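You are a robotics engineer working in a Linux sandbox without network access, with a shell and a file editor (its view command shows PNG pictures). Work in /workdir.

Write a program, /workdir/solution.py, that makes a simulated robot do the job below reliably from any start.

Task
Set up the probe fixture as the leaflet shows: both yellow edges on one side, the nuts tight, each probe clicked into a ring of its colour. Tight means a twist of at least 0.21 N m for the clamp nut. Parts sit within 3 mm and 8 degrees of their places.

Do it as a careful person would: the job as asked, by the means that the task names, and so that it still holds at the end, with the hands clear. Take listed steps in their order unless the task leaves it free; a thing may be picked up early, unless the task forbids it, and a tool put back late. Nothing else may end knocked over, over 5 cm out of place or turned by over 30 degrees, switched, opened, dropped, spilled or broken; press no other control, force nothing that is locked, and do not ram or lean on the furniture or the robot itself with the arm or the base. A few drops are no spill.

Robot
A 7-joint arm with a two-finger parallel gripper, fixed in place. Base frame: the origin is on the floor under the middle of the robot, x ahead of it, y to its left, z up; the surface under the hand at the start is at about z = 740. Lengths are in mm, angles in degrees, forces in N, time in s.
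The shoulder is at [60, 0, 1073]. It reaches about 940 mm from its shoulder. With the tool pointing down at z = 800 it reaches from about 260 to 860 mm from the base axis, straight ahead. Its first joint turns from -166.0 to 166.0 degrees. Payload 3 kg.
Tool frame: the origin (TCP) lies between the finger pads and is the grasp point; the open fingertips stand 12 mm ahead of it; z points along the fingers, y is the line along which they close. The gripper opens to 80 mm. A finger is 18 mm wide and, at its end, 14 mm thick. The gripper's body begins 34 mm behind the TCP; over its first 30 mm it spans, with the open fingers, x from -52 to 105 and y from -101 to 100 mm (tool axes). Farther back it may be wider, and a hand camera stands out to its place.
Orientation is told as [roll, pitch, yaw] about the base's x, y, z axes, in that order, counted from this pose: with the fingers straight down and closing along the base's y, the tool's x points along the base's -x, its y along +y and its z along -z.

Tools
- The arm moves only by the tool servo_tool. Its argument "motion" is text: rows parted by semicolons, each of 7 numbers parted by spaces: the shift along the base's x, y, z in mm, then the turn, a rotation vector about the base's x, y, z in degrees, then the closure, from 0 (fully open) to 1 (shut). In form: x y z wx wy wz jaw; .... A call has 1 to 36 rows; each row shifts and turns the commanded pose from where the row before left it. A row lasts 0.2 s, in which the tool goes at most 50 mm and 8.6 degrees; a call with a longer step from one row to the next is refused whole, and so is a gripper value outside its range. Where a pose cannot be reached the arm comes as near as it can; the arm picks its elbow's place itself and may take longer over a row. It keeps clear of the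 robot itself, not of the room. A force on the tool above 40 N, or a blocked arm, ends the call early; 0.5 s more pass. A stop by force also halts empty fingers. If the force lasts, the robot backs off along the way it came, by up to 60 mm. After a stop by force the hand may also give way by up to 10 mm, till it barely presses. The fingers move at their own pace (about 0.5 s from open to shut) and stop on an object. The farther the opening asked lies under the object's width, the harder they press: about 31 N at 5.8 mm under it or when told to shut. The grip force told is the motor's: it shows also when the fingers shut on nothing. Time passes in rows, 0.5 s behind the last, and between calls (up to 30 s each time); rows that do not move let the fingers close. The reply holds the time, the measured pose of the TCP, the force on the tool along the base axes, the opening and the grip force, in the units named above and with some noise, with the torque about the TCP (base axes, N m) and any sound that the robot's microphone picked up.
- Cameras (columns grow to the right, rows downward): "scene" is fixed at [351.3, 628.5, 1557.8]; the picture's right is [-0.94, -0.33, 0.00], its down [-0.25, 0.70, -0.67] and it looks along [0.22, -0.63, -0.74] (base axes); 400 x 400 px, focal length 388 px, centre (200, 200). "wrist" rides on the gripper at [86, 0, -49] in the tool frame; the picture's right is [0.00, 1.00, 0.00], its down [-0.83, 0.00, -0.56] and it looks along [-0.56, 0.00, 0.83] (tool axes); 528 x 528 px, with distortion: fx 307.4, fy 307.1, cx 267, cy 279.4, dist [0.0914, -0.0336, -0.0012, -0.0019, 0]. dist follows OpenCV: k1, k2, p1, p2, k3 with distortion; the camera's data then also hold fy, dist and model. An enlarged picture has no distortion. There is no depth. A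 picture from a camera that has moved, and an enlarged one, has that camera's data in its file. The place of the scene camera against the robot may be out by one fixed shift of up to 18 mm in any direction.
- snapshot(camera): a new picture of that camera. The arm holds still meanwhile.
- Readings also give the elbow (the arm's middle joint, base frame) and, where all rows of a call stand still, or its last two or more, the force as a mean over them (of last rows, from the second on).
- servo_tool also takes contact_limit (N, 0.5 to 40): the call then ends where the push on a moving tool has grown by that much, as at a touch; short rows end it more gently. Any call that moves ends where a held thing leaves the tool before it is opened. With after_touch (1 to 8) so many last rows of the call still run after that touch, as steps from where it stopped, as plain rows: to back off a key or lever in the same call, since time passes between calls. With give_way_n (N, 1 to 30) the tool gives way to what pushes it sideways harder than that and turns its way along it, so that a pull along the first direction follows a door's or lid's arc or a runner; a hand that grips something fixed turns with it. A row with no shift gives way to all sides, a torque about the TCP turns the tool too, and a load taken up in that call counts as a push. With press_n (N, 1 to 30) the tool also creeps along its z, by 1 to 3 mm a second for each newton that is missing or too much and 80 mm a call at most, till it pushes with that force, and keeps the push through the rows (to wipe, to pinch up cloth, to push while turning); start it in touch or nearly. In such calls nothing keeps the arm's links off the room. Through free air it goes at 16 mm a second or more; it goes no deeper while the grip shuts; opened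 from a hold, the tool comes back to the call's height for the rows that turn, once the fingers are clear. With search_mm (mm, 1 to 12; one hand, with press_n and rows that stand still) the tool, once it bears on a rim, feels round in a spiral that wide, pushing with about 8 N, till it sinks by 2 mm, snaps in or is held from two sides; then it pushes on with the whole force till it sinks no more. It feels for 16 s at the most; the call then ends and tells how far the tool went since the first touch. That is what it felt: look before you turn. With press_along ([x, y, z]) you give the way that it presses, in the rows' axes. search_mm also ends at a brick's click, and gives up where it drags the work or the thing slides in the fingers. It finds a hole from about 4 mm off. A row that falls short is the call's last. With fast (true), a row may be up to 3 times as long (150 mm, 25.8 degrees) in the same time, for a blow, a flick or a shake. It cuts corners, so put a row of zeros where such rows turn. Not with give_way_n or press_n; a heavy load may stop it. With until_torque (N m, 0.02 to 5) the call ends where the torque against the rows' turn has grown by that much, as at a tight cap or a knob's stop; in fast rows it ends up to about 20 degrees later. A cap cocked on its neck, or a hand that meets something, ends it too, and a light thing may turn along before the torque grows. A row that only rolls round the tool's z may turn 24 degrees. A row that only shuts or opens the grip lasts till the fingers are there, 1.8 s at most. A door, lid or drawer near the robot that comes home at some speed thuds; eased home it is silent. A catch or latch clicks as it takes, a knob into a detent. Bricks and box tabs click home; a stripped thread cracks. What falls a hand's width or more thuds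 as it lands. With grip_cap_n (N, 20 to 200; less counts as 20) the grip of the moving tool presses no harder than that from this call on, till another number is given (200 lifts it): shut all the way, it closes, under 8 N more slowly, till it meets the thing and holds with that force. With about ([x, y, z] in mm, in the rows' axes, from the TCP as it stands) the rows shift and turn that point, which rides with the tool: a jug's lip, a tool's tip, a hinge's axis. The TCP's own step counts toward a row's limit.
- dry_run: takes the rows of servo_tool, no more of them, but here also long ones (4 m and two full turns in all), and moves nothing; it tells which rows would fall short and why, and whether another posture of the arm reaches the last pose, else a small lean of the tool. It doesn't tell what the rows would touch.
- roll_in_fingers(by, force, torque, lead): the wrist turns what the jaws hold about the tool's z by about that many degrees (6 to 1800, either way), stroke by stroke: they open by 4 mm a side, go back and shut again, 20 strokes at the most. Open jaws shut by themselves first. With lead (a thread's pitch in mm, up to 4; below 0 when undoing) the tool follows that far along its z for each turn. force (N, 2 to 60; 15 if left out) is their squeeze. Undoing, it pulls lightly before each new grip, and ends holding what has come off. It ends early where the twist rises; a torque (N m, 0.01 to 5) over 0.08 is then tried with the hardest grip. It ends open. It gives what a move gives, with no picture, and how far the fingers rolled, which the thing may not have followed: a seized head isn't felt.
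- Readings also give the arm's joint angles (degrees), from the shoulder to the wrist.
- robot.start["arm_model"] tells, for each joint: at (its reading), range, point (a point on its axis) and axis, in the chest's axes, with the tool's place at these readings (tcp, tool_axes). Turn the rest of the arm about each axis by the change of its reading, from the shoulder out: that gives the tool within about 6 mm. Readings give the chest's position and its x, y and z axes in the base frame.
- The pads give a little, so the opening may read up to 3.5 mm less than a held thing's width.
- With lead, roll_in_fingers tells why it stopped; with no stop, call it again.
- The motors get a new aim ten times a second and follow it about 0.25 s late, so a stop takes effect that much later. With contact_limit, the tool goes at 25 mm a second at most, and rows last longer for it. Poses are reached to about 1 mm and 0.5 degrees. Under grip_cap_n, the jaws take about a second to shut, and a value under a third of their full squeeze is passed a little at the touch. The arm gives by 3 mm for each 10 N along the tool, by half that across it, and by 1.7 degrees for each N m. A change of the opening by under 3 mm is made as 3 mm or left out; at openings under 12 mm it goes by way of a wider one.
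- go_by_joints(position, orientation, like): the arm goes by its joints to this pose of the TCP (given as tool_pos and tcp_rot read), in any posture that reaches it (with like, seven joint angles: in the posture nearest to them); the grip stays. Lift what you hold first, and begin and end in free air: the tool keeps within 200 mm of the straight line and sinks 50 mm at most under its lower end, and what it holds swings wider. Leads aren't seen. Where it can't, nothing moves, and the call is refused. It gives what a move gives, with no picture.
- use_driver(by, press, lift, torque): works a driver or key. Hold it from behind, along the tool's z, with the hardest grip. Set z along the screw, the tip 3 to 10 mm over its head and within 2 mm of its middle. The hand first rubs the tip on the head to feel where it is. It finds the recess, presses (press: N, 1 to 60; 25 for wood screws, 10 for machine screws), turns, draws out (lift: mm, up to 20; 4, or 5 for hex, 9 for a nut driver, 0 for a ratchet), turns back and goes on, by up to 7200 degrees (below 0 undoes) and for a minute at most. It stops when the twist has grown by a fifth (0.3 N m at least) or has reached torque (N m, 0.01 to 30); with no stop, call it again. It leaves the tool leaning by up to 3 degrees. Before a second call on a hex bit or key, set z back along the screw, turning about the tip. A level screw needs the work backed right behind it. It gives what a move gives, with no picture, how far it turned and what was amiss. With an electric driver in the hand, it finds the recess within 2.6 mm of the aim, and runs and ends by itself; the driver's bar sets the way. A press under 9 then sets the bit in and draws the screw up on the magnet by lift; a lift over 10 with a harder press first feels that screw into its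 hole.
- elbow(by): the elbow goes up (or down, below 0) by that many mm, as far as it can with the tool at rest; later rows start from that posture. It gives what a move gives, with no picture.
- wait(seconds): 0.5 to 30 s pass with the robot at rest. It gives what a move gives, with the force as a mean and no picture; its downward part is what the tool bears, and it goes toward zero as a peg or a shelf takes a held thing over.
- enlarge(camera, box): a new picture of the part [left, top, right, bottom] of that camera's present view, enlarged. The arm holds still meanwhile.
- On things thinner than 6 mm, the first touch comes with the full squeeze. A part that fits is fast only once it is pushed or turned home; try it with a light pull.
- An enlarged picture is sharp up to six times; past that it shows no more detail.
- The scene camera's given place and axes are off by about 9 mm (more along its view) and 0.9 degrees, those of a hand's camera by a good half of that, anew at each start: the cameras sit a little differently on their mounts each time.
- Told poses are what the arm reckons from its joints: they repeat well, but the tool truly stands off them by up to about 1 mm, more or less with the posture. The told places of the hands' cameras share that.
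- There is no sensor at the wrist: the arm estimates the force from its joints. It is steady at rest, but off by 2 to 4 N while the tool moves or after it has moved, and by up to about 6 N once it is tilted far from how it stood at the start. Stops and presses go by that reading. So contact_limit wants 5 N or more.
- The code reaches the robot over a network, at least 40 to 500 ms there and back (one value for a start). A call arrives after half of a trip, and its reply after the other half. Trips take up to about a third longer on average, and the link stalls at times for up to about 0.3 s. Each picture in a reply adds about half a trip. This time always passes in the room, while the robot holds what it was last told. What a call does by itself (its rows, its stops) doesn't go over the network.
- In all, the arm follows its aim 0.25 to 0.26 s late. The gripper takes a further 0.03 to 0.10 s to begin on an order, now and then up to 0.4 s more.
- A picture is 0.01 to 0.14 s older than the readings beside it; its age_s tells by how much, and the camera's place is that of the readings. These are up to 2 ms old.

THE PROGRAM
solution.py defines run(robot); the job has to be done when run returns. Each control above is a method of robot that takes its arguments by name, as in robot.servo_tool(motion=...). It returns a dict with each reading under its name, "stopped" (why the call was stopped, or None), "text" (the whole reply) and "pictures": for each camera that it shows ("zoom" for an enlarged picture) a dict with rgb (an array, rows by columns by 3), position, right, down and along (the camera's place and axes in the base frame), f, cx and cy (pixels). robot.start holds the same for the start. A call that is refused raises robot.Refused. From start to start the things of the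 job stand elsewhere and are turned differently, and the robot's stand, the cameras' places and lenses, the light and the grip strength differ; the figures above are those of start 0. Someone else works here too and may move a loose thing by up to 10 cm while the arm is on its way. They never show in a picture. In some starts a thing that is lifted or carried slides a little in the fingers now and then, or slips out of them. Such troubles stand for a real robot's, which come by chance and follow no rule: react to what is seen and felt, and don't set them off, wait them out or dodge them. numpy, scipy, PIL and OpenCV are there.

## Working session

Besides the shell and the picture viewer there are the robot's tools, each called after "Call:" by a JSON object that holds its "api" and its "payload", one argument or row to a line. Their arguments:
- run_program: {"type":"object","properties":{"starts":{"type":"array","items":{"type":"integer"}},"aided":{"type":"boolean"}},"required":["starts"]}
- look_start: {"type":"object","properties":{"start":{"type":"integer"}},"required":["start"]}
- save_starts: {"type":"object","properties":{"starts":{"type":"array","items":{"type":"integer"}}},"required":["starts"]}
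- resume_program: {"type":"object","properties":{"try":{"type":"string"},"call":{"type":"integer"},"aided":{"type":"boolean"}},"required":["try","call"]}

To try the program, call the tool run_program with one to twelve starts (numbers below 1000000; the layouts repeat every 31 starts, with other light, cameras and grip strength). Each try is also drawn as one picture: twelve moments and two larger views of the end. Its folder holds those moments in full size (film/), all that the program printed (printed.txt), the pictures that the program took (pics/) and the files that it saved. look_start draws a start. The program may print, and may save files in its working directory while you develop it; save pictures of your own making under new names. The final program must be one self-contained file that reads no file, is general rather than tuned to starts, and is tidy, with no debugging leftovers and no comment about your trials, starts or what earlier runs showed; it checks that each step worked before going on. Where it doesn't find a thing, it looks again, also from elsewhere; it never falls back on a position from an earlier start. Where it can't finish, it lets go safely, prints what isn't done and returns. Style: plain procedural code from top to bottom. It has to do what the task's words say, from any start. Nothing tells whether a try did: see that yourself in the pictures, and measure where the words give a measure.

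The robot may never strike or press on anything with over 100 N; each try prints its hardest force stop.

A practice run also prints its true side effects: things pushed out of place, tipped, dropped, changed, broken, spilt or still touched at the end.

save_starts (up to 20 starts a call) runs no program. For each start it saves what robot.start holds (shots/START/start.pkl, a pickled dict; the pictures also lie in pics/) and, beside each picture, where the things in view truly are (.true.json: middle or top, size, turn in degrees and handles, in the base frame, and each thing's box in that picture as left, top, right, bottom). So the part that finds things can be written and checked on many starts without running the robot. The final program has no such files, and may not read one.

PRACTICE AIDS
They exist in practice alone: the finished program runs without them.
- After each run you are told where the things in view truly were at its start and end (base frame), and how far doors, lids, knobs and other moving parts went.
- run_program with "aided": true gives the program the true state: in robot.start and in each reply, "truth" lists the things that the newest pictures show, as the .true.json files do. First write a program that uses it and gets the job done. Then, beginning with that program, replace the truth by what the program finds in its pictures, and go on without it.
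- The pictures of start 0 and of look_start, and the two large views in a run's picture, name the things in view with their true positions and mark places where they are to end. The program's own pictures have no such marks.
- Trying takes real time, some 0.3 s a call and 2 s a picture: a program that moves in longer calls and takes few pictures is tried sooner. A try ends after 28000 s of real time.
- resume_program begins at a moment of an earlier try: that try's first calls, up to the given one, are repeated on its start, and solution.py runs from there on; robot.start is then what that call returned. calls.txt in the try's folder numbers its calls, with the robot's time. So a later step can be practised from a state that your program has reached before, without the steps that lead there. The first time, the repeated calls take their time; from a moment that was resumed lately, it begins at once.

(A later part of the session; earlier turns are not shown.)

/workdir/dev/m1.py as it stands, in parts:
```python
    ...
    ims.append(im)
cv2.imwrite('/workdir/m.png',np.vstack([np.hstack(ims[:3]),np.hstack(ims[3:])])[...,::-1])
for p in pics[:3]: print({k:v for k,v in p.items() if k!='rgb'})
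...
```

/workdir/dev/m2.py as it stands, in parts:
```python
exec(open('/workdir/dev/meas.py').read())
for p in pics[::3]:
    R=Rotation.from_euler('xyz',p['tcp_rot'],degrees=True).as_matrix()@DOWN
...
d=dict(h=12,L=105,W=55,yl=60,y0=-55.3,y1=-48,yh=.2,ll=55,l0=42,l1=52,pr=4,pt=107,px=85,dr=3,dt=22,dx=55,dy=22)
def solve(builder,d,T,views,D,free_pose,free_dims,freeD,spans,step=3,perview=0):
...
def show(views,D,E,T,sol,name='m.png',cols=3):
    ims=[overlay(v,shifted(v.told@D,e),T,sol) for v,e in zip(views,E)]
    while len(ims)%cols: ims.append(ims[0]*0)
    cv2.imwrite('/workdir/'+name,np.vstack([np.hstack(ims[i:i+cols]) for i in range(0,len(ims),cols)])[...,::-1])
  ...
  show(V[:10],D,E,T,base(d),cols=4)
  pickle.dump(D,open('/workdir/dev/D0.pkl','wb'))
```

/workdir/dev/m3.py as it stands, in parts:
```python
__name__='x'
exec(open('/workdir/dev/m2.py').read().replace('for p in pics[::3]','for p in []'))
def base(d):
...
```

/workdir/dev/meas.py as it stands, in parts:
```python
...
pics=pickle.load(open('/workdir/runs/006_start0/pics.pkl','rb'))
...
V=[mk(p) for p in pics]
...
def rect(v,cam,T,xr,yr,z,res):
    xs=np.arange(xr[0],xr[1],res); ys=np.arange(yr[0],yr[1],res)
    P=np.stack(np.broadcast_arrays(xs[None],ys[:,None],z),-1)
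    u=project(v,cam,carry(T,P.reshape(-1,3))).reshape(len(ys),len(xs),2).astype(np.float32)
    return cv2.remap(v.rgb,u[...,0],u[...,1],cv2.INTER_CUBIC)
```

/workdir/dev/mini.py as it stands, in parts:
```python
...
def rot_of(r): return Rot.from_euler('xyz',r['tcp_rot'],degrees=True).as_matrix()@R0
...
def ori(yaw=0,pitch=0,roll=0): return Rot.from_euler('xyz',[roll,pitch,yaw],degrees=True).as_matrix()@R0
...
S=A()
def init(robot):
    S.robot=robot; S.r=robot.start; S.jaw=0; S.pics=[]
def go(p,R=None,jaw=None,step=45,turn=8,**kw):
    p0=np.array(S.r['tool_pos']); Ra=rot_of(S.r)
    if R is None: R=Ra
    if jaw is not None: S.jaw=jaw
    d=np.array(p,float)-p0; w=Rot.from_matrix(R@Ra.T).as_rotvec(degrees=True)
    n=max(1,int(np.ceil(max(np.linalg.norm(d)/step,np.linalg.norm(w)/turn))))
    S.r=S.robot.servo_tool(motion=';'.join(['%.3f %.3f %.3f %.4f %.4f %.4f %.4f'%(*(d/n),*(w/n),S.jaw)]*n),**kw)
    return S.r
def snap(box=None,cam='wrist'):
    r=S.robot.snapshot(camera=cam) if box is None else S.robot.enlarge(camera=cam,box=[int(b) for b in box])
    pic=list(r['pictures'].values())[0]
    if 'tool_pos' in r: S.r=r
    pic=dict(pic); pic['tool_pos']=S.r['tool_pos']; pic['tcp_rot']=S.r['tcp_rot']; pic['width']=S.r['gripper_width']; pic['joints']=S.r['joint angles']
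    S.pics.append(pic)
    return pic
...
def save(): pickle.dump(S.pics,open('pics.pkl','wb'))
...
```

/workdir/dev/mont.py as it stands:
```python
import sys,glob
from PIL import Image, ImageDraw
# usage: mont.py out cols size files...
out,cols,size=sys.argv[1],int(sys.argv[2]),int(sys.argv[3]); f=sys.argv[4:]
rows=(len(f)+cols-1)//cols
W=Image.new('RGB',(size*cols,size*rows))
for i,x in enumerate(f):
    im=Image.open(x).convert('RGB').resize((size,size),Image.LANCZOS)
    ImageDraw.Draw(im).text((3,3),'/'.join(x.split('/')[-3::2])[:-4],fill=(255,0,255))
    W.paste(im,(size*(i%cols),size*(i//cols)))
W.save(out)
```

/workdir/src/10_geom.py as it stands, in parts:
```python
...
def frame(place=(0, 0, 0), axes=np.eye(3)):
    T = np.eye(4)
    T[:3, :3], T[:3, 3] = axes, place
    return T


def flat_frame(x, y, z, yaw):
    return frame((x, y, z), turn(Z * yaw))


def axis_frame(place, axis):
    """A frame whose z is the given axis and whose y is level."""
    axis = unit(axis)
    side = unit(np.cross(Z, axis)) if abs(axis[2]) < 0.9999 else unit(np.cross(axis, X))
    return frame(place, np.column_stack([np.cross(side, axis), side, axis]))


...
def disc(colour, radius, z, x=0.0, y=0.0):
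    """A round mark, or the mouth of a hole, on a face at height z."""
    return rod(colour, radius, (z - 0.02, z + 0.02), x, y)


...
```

View /workdir/m2.png

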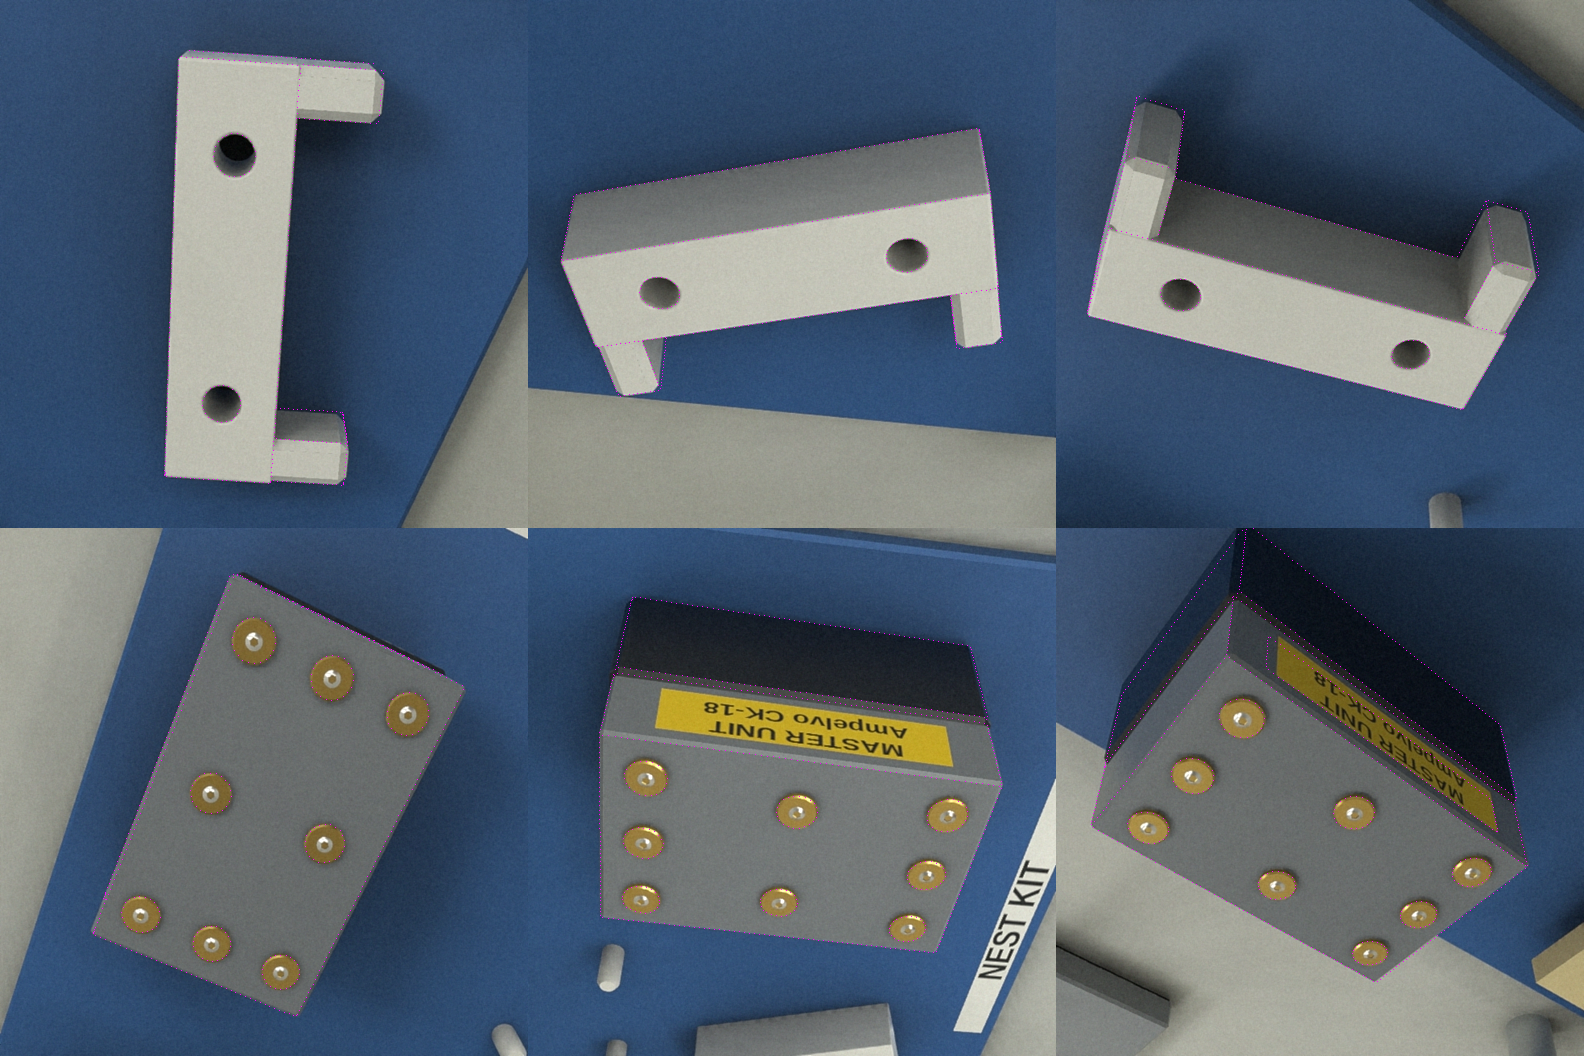

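```bash
cd /workdir; cat > dev/m4.py <<'E'
__name__='x'
exec(open('/workdir/dev/m2.py').read().replace('for p in pics[::3]','for p in []'))
D=pickle.load(open('/workdir/dev/D0.pkl','rb'))
def tube(d): return [rod('g',9,(0,70)),disc('k',d['r'],70)]
T=flat_frame(513,394,740,0); dd=dict(r=4.5)
T,dd,_,E=solve(tube,dd,T,V[19:22],D,[0,1,2],[],0,[14,10,8,5],perview=1,step=1)
T,dd,_,E=solve(tube,dd,T,V[19:22],D,[0,1,2],['r'],0,[3,3],perview=1,step=1)
def nut(d): return [rod('b',d['R'],(d['m'],17)),rod('b',d['c'],(0,d['m'])),disc('k',d['r'],17),disc('k',d['r'],0)]
dd=dict(R=14,m=6,c=8,r=4.1)
T=flat_frame(672,-238,748,0)
T,dd,_,E=solve(nut,dd,T,V[25:28],D,[0,1,2],[],0,[30,14,10,8,5],perview=1,step=.5)
T,dd,_,E=solve(nut,dd,T,V[25:28],D,[0,1,2],['r'],0,[4,4],perview=1,step=.5)
for yw in (25+90,25-90):
  T=axis_frame((732,-200,754),(np.cos(np.radians(yw)),np.sin(np.radians(yw)),0))@frame((0,0,-8.5))
  T,d2,_,E=solve(nut,dd,T,V[28:31],D,[0,1,2,3,4,5],[],0,[30,20,14,10,8,5],perview=1,step=.5)
  T,d2,_,E=solve(nut,dd,T,V[28:31],D,[0,1,2,3,4,5],['m','c'],0,[12,8,5,4,4],perview=1,step=.5); print(T[:3,2])
  show(V[28:31],D,E,T,nut(d2),name=f'mn{yw}.png')
def probe(d): return [rod('k',6,(d['s'],d['t'])),rod('k',d['tr'],(d['t'],45)),rod('b',d['r'],(d['c'],d['s'])),rod('b',d['r0'],(d['e'],d['c']))]
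dd=dict(s=19,t=43.5,tr=4.8,r=2,c=3.5,r0=.8,e=0)
for yw in (-43+90,-43-90):
  T=axis_frame((564,-188,746.5),(np.cos(np.radians(yw)),np.sin(np.radians(yw)),0))@frame((0,0,-22.5))
  T,d2,_,E=solve(probe,dd,T,V[31:34],D,[0,1,2,3,4,5],[],0,[30,20,14,10,8,5],perview=1,step=.5)
  T,d2,_,E=solve(probe,dd,T,V[31:34],D,[0,1,2,3,4,5],['s','r','e'],0,[12,8,5,4,4],perview=1,step=.5); print(T[:3,2])
  show(V[31:34],D,E,T,probe(d2),name=f'mq{yw}.png')
ims=[]
for v,T,z in ((V[22],flat_frame(673,293,740,-87),8),(V[22],flat_frame(673,293,740,-87),22),(V[34],flat_frame(660,-320,740,-90),8),(V[34],flat_frame(660,-320,740,-90),28)):
    im=rect(v,v.told@D,T,(-160,160),(-170,170),z,.4)
    for x in range(-140,141,20): im[:,int((x+160)*2.5)][::4]=(255,255*(x==0),0)
    for y in range(-160,161,20): im[int((y+170)*2.5)][::4]=(255,255*(y==0),0)
    ims.append(im)
cv2.imwrite('/workdir/m.png',np.vstack([np.hstack(ims[:2]),np.hstack(ims[2:])])[...,::-1])
E
python dev/m4.py | grep -v '^{}'
```

```text
med 0.1387024840466624 pos [512.85 394.85 738.89] rot [0. 0. 0.] D [ 1.87 -1.59 -1.23] [ 0.03 -0.16  0.17]
[-0.01  0.04 -0.14 -0.08 -0.25  0.41  0.09  0.2  -0.21]
med 0.12492852300227364 pos [512.85 394.83 738.94] rot [0. 0. 0.] D [ 1.87 -1.59 -1.23] [ 0.03 -0.16  0.17]
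{'r': 4.48}
[ 0.    0.03 -0.13 -0.08 -0.26  0.46  0.08  0.21 -0.13]
med 0.46105306891170783 pos [ 672.76 -237.26  746.75] rot [0. 0. 0.] D [ 1.87 -1.59 -1.23] [ 0.03 -0.16  0.17]
[-0.12 -0.12  0.23  0.04 -0.17  0.09  0.08  0.32 -0.36]
med 0.3086806268057546 pos [ 672.77 -237.25  746.69] rot [0. 0. 0.] D [ 1.87 -1.59 -1.23] [ 0.03 -0.16  0.17]
{'r': 4.31}
[-0.12 -0.1   0.23  0.03 -0.2   0.08  0.09  0.38 -0.37]
med 0.41139147178994695 pos [ 735.99 -206.99  753.09] rot [-93.39  87.18  22.03] D [ 1.87 -1.59 -1.23] [ 0.03 -0.16  0.17]
[-0.24 -0.35 -0.71  0.48  0.54  0.15 -0.14 -0.08  0.32]
med 0.19722515380616512 pos [ 735.91 -206.84  753.11] rot [  89.99   84.63 -154.73] D [ 1.87 -1.59 -1.23] [ 0.03 -0.16  0.17]
{'m': 5.99, 'c': 8.42}
[-0.13 -0.05  0.28  0.43  0.72 -0.02 -0.19 -0.38 -0.25]
[-0.43  0.9   0.  ]
med 0.487951792084769 pos [ 728.6  -191.57  766.72] rot [ -93.51   18.27 -153.29] D [ 1.87 -1.59 -1.23] [ 0.03 -0.16  0.17]
[ 0.16  0.05  9.83  9.11 12.86 -6.47 -0.25 -6.56  0.04]
med 0.3544100013874458 pos [ 729.19 -188.55  775.92] rot [ -93.82   74.22 -156.24] D [ 1.87 -1.59 -1.23] [ 0.03 -0.16  0.17]
{'m': 5.94, 'c': 8.2}
[ 1.92  2.74  0.23 -0.92 -0.08 13.6   0.11 -6.02 -1.6 ]
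[ 0.46 -0.89 -0.02]
med 0.31096312579963303 pos [ 547.78 -205.09  749.88] rot [109.46  61.81 153.13] D [ 1.87 -1.59 -1.23] [ 0.03 -0.16  0.17]
[-1.26 -0.97  1.8   0.11  0.49  0.09  0.31  0.05 -0.69]
med 0.2760263745715487 pos [ 547.47 -205.44  751.79] rot [-101.59   35.25  -50.76] D [ 1.87 -1.59 -1.23] [ 0.03 -0.16  0.17]
{'s': 18.99, 'r': 1.83, 'e': 1.15}
[ 0.02 -0.2  -0.15  0.15  0.94  0.54 -0.17 -3.34 -2.21]
[ 0.69  0.71 -0.16]
med 0.3590367752023228 pos [ 580.07 -171.67  745.93] rot [ 89.77  69.27 -43.81] D [ 1.87 -1.59 -1.23] [ 0.03 -0.16  0.17]
[-0.2  -0.18  0.64  0.5   0.74 -0.19 -0.19 -2.62 -2.99]
med 0.2985788005344024 pos [ 580.22 -171.18  743.81] rot [ 90.18  15.6  -43.52] D [ 1.87 -1.59 -1.23] [ 0.03 -0.16  0.17]
{'s': 18.58, 'r': 2.06, 'e': -0.18}
[-0.21  0.69  1.29 -0.02 -0.05 -0.15  0.24 -0.37 -3.31]
[-0.69 -0.72 -0.  ]
```

View /workdir/m.png

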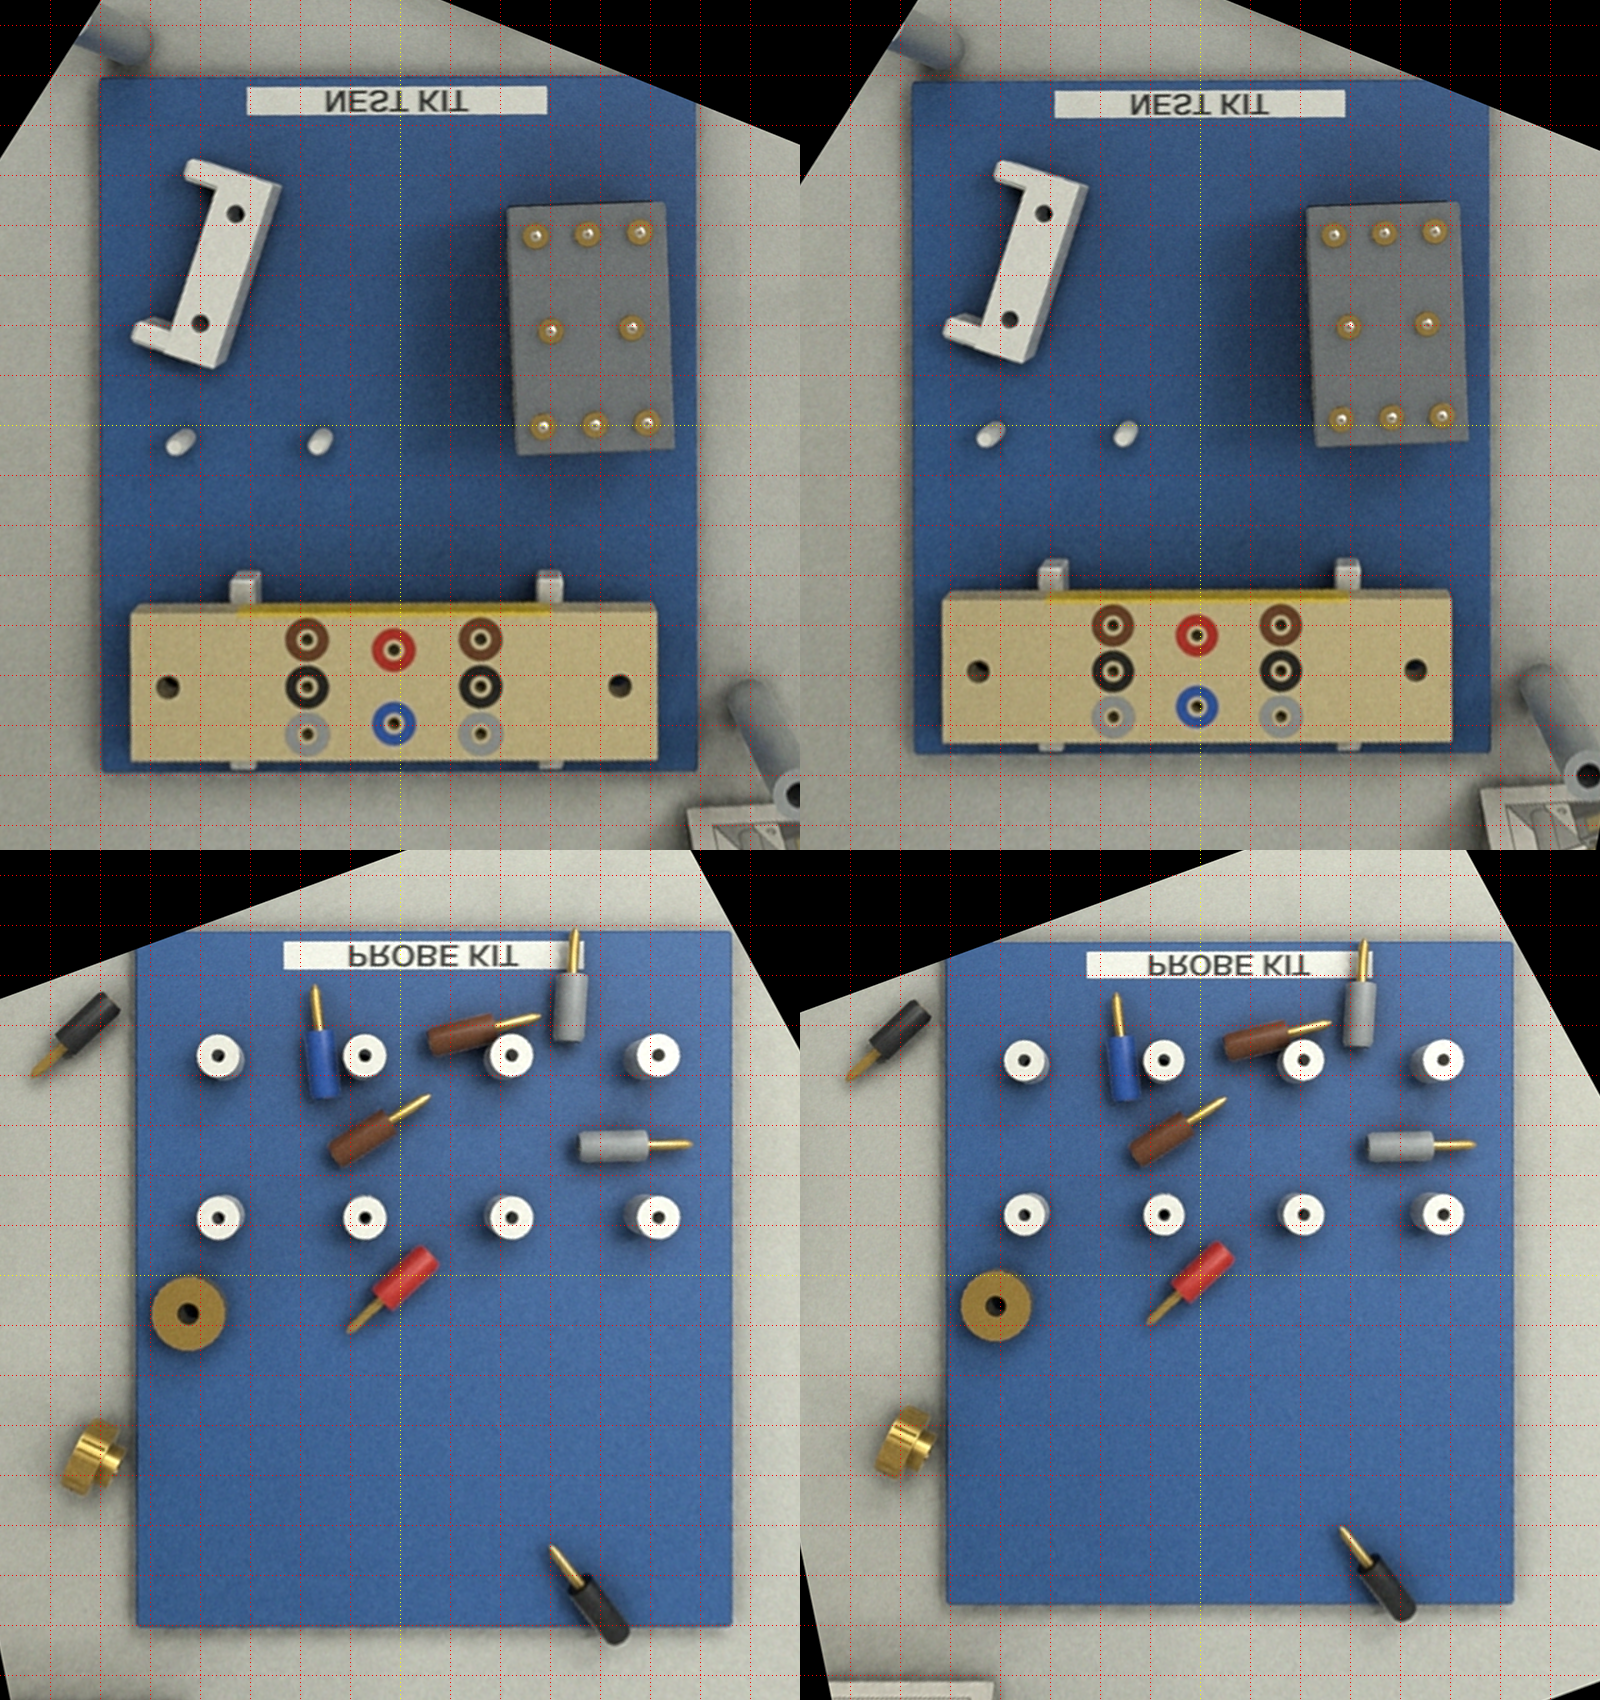

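```bash
cd /workdir; cat dev/mini.py > solution.py; cat >> solution.py <<'E'
def run(robot):
    init(robot)
    go([450,0,1000],ori(0))
    for jaw in (0,.5,.8,1):
        S.r=robot.servo_tool(motion='0 0 0 0 0 0 %f'%jaw)
        w=S.r['gripper_width']
        h=70+w*2
        snap([267-h,max(0,528-2*h) if jaw<.7 else 430-h,267+h,528 if jaw<.7 else min(528,430+h)])
    snap([217,375,317,475])
    S.r=robot.servo_tool(motion='0 0 0 0 0 0 0')
    snap([40,375,160,495])
    import time
    t=time.time(); a=np.random.rand(400,400)
    for i in range(3000): a=a+1
    print('cpu',time.time()-t)
    rng=np.random.default_rng(0)
    for k in range(4):
        P=np.array([600,0,950])+rng.uniform(-100,100,3); R=ori(rng.uniform(-90,90),rng.uniform(-30,10))
        for i in range(4):
            go(P,R)
            print(np.round(S.r['tool_pos']-P,1),np.round(Rot.from_matrix(rot_of(S.r)@R.T).as_rotvec(degrees=True),1),end=' ')
        print()
    r=robot.dry_run(motion='600 0 0 0 0 0 0'); print(r)
    r=robot.dry_run(motion='10 0 0 0 0 0 0'); print(r)
    save()
E
```

```text
(no output)
```

Call:
{"api": "run_program", "payload": {
  "starts": [0],
  "aided": true
}}

```text
start 0: the program ran to its end; ended at 32 s after 30 calls; force stops 0; side effects: none; picture: runs/007_start0/film.png
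truly, at the start (base frame, mm): nest jaw middle [602.0, 363.0, 758.0], turned -69.0 degrees; spacer tube middle [794.0, 156.0, 775.0], turned 150.0 degrees; nest jaw middle [476.0, 248.0, 750.0], turned 28.0 degrees; spacer tube middle [512.0, 393.0, 775.0], turned 112.0 degrees; master unit middle [631.0, 218.0, 777.0], turned 1.0 degrees; probe plate middle [767.0, 297.0, 765.0], turned -87.0 degrees; clamp nut middle [731.0, -201.0, 753.0], turned 25.0 degrees; clamp nut middle [671.0, -239.0, 756.0], turned 159.0 degrees; brown probe middle [598.0, -314.0, 754.0], turned -33.0 degrees; black probe middle [563.0, -189.0, 746.0], turned -43.0 degrees; grey probe middle [543.0, -389.0, 754.0], turned 94.0 degrees; brown probe middle [560.0, -355.0, 754.0], turned -14.0 degrees; black probe middle [783.0, -394.0, 754.0], turned 52.0 degrees; grey probe middle [606.0, -414.0, 754.0], turned -1.0 degrees; red probe middle [665.0, -317.0, 754.0], turned -43.0 degrees; blue probe middle [565.0, -290.0, 754.0], turned 84.0 degrees
truly, at the end (base frame, mm): nest jaw middle [602.0, 363.0, 758.0], turned -69.0 degrees; spacer tube middle [794.0, 156.0, 775.0], turned 150.0 degrees; nest jaw middle [476.0, 248.0, 750.0], turned 28.0 degrees; spacer tube middle [512.0, 393.0, 775.0], turned 112.0 degrees; master unit middle [631.0, 218.0, 777.0], turned 1.0 degrees; probe plate middle [767.0, 297.0, 765.0], turned -87.0 degrees; clamp nut middle [731.0, -201.0, 753.0], turned 25.0 degrees; clamp nut middle [671.0, -239.0, 756.0], turned 159.0 degrees; brown probe middle [598.0, -314.0, 754.0], turned -33.0 degrees; black probe middle [563.0, -189.0, 746.0], turned -43.0 degrees; grey probe middle [543.0, -389.0, 754.0], turned 94.0 degrees; brown probe middle [560.0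, -355.0, 754.0], turned -14.0 degrees; black probe middle [783.0, -394.0, 754.0], turned 52.0 degrees; grey probe middle [606.0, -414.0, 754.0], turned -1.0 degrees; red probe middle [665.0, -317.0, 754.0], turned -43.0 degrees; blue probe middle [565.0, -290.0, 754.0], turned 84.0 degrees
be', 'centre': [565.0, -290.0, 754.0], 'size': [12.0, 12.0, 45.0], 'yaw': 84.0, 'tilt': 90, 'foot_top_z': [746.0, 761.0]}], 'pictures': {}}
{'stopped': None, 'text': 'every row is in reach', 'every row is in reach': '', 'truth': [{'name': 'nest jaw', 'centre': [602.0, 363.0, 758.0], 'size': [34.0, 74.0, 20.0], 'yaw': -69.0, 'tilt': 0, 'foot_top_z': [748.0, 768.0]}, {'name': 'spacer tube', 'centre': [794.0, 156.0, 775.0], 'size': [18.0, 18.0, 70.0], 'yaw': 150.0, 'tilt': 0, 'foot_top_z': [740.0, 810.0]}, {'name': 'nest jaw', 'centre': [476.0, 248.0, 750.0], 'size': [34.0, 74.0, 20.0], 'yaw': 28.0, 'tilt': 0, 'foot_top_z': [740.0, 760.0]}, {'name': 'spacer tube', 'centre': [512.0, 393.0, 775.0], 'size': [18.0, 18.0, 70.0], 'yaw': 112.0, 'tilt': 0, 'foot_top_z': [740.0, 810.0]}, {'name': 'master unit', 'centre': [631.0, 218.0, 777.0], 'size': [88.0, 56.0, 58.0], 'yaw': 1.0, 'tilt': 0, 'foot_top_z': [748.0, 806.0]}, {'name': 'probe plate', 'centre': [767.0, 297.0, 765.0], 'size': [200.0, 56.0, 10.0], 'yaw': -87.0, 'tilt': 0, 'foot_top_z': [760.0, 770.0]}, {'name': 'clamp nut', 'centre': [731.0, -201.0, 753.0], 'size': [28.0, 28.0, 17.0], 'yaw': 25.0, 'tilt': 90, 'foot_top_z': [735.0, 771.0]}, {'name': 'clamp nut', 'centre': [671.0, -239.0, 756.0], 'size': [28.0, 28.0, 17.0], 'yaw': 159.0, 'tilt': 0, 'foot_top_z': [748.0, 765.0]}, {'name': 'brown probe', 'centre': [598.0, -314.0, 754.0], 'size': [12.0, 12.0, 45.0], 'yaw': -33.0, 'tilt': 90, 'foot_top_z': [746.0, 761.0]}, {'name': 'black probe',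 'centre': [563.0, -189.0, 746.0], 'size': [12.0, 12.0, 45.0], 'yaw': -43.0, 'tilt': 90, 'foot_top_z': [738.0, 753.0]}, {'name': 'grey probe', 'centre': [543.0, -389.0, 754.0], 'size': [12.0, 12.0, 45.0], 'yaw': 94.0, 'tilt': 90, 'foot_top_z': [746.0, 761.0]}, {'name': 'brown probe', 'centre': [560.0, -355.0, 754.0], 'size': [12.0, 12.0, 45.0], 'yaw': -14.0, 'tilt': 90, 'foot_top_z': [747.0, 760.0]}, {'name': 'black probe', 'centre': [783.0, -394.0, 754.0], 'size': [12.0, 12.0, 45.0], 'yaw': 52.0, 'tilt': 90, 'foot_top_z': [746.0, 761.0]}, {'name': 'grey probe', 'centre': [606.0, -414.0, 754.0], 'size': [12.0, 12.0, 45.0], 'yaw': -1.0, 'tilt': 90, 'foot_top_z': [746.0, 761.0]}, {'name': 'red probe', 'centre': [665.0, -317.0, 754.0], 'size': [12.0, 12.0, 45.0], 'yaw': -43.0, 'tilt': 90, 'foot_top_z': [746.0, 761.0]}, {'name': 'blue probe', 'centre': [565.0, -290.0, 754.0], 'size': [12.0, 12.0, 45.0], 'yaw': 84.0, 'tilt': 90, 'foot_top_z': [746.0, 761.0]}], 'pictures': {}}
```

```bash
cd /workdir; d=$(ls -d runs/* | tail -1); python dev/mont.py m.png 3 528 $d/pics/*zoom.png; cut -c1-600 $d/printed.txt
```

```text
cpu 0.29759955406188965
[-0.2 -0.2 -0.7] [ 0.1  0.  -0.2] [0.4 0.2 0.5] [ 0.1 -0.1  0.1] [-0.8 -0.1  0.4] [-0.2  0.4  0.1] [ 0.2  0.2 -0.5] [ 0.1 -0.1  0.1] 
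[ 0.3  0.6 -0.5] [ 0.3  0.1 -0.2] [ 0.3 -0.4  0. ] [-0.2 -0.1 -0.3] [-0.4  0.5  0.1] [-0.2 -0.1  0.2] [ 0.2 -0.6 -0.3] [0.3 0.  0.2] 
[0.8 0.5 0.7] [ 0.1 -0.2 -0.3] [-0.5 -0.  -0.2] [-0.   0.2  0.3] [-0.4 -0.2  0. ] [0.  0.1 0.2] [0.8 0.4 0.9] [ 0.   0.1 -0.3] 
[-0.4 -0.2 -1. ] [-0.  -0.2  0.3] [-0.4 -0.2  0.4] [ 0.  -0.1  0.1] [ 0.5 -0.1  0.1] [ 0.1 -0.1  0.1] [-0.2 -0.4 -0.2] [-0.1  0.3 -0.3] 
{'stopped': None, 'text': 'would fall short: row 1 (row 1: the arm is stretched; short by 243.0 mm and 0.0 degrees; no clear posture reaches the last pose from here)', 'would fall short': 'row 1 (row 1: the arm is stretched; short by 243.0 mm and 0.0 degrees; no clear posture reaches the last pose from here)', 'truth': [{'name': 'nest jaw', 'centre': [602.0, 363.0, 758.0], 'size': [34.0, 74.0, 20.0], 'yaw': -69.0, 'tilt': 0, 'foot_top_z': [748.0, 768.0]}, {'name': 'spacer tube', 'centre': [794.0, 156.0, 775.0], 'size': [18.0, 18.0, 70.0], 'yaw': 150.0, 'tilt': 0, 'foot_top_z': [740.0, 810.0]},
{'stopped': None, 'text': 'every row is in reach', 'every row is in reach': '', 'truth': [{'name': 'nest jaw', 'centre': [602.0, 363.0, 758.0], 'size': [34.0, 74.0, 20.0], 'yaw': -69.0, 'tilt': 0, 'foot_top_z': [748.0, 768.0]}, {'name': 'spacer tube', 'centre': [794.0, 156.0, 775.0], 'size': [18.0, 18.0, 70.0], 'yaw': 150.0, 'tilt': 0, 'foot_top_z': [740.0, 810.0]}, {'name': 'nest jaw', 'centre': [476.0, 248.0, 750.0], 'size': [34.0, 74.0, 20.0], 'yaw': 28.0, 'tilt': 0, 'foot_top_z': [740.0, 760.0]}, {'name': 'spacer tube', 'centre': [512.0, 393.0, 775.0], 'size': [18.0, 18.0, 70.0], 'yaw': 11
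```

View /workdir/m.png

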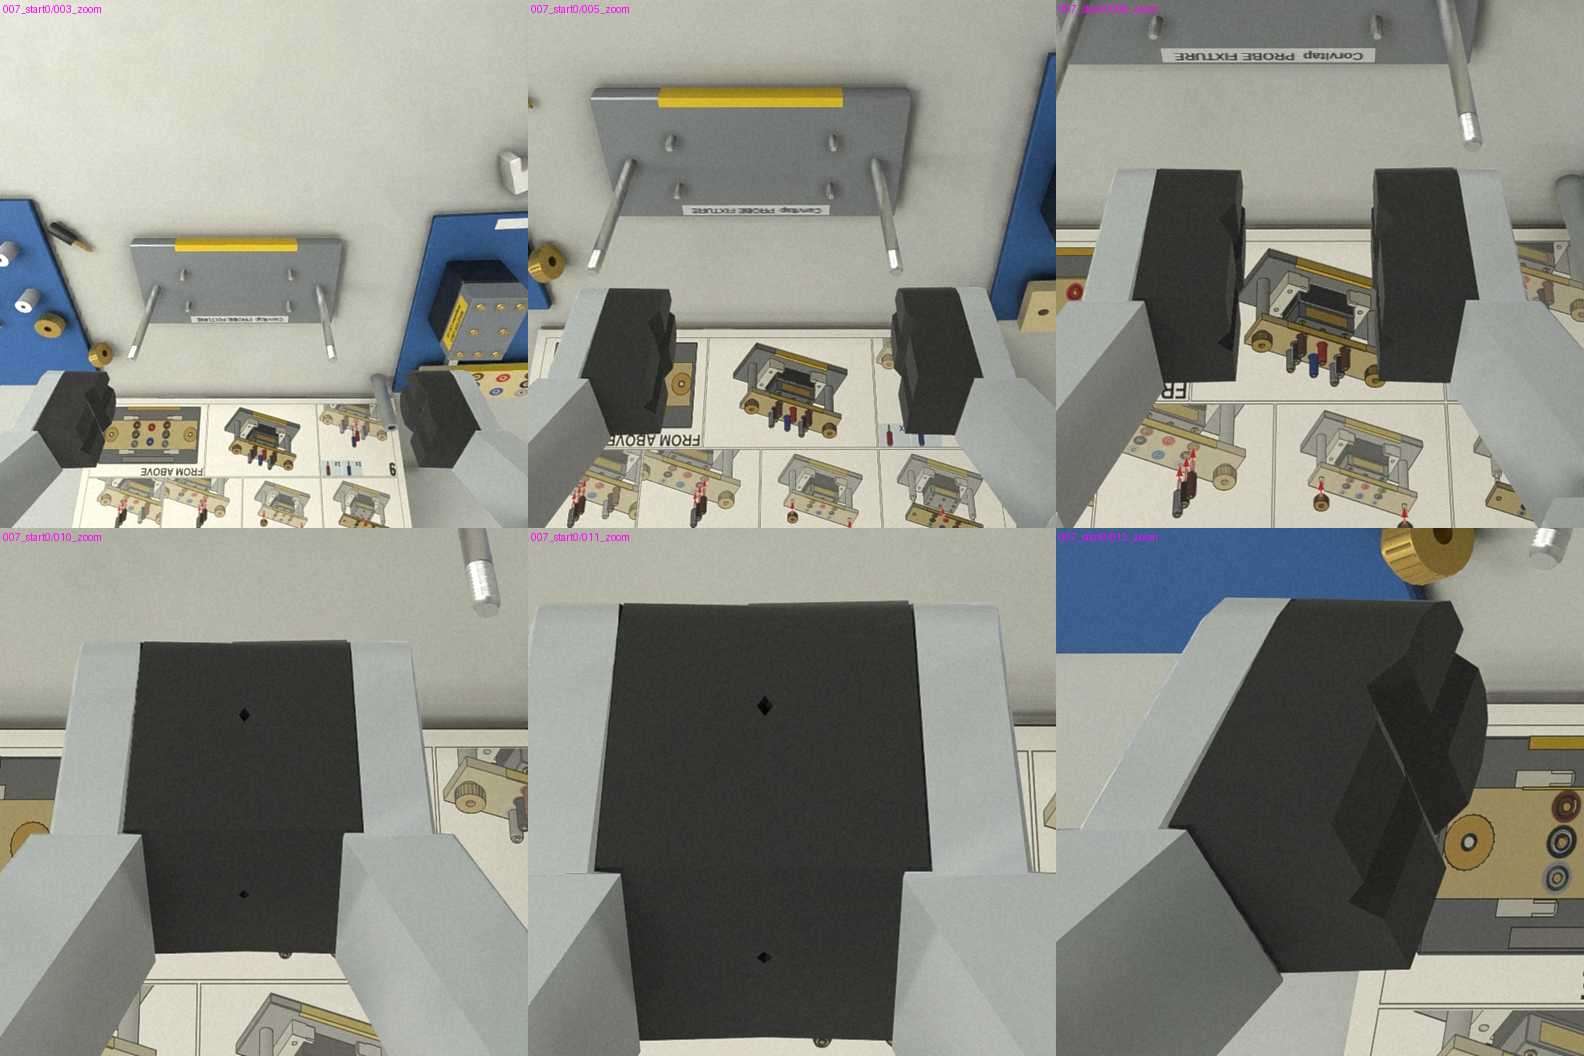

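```bash
cd /workdir; python - <<'E'
import json,numpy as np
for i in range(31):
    th={}
    for c in ('scene','wrist'):
        for t in json.load(open(f'/workdir/shots/{i}/pics/000_{c}.true.json'))['things']:
            th[(t['name'],tuple(t['centre']))]=t
    P=[t for t in th.values() if t['name'].endswith(' probe')]
    odd=[(t['name'][:-6],t['centre'],t['tilt']) for t in P if t['tilt']!=90 or t['centre'][2] not in(754,746)]
    print(i,len(P),'rmax',int(max(np.hypot(t['centre'][0]-60,t['centre'][1]) for t in P)),'rmin',int(min(np.hypot(t['centre'][0]-60,t['centre'][1]) for t in P)),odd)
E
```

```text
0 8 rmax 823 rmin 537 []
1 8 rmax 857 rmin 591 []
2 8 rmax 747 rmin 528 []
3 8 rmax 675 rmin 422 []
4 8 rmax 747 rmin 541 []
5 8 rmax 772 rmin 450 []
6 8 rmax 784 rmin 643 []
7 7 rmax 730 rmin 465 []
8 8 rmax 723 rmin 488 []
9 8 rmax 780 rmin 535 [('black', [267.0, -494.0, 749.0], 100)]
10 8 rmax 804 rmin 543 []
11 8 rmax 716 rmin 498 [('black', [529.0, -168.0, 754.0], 114)]
12 8 rmax 698 rmin 427 []
13 8 rmax 757 rmin 520 []
14 8 rmax 776 rmin 384 [('black', [770.0, -314.0, 748.0], 97)]
15 7 rmax 713 rmin 448 []
16 8 rmax 823 rmin 544 []
17 8 rmax 724 rmin 524 []
18 8 rmax 854 rmin 557 [('black', [566.0, 234.0, 749.0], 100)]
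19 8 rmax 704 rmin 518 []
20 8 rmax 796 rmin 557 []
21 8 rmax 674 rmin 476 []
22 8 rmax 792 rmin 531 []
23 8 rmax 723 rmin 570 [('black', [597.0, -209.0, 749.0], 99)]
24 8 rmax 746 rmin 534 []
25 8 rmax 694 rmin 442 [('grey', [634.0, -369.0, 771.0], 0)]
26 8 rmax 811 rmin 589 []
27 8 rmax 745 rmin 570 []
28 8 rmax 776 rmin 422 []
29 8 rmax 855 rmin 542 [('grey', [576.0, 307.0, 771.0], 0)]
30 8 rmax 752 rmin 534 []
```

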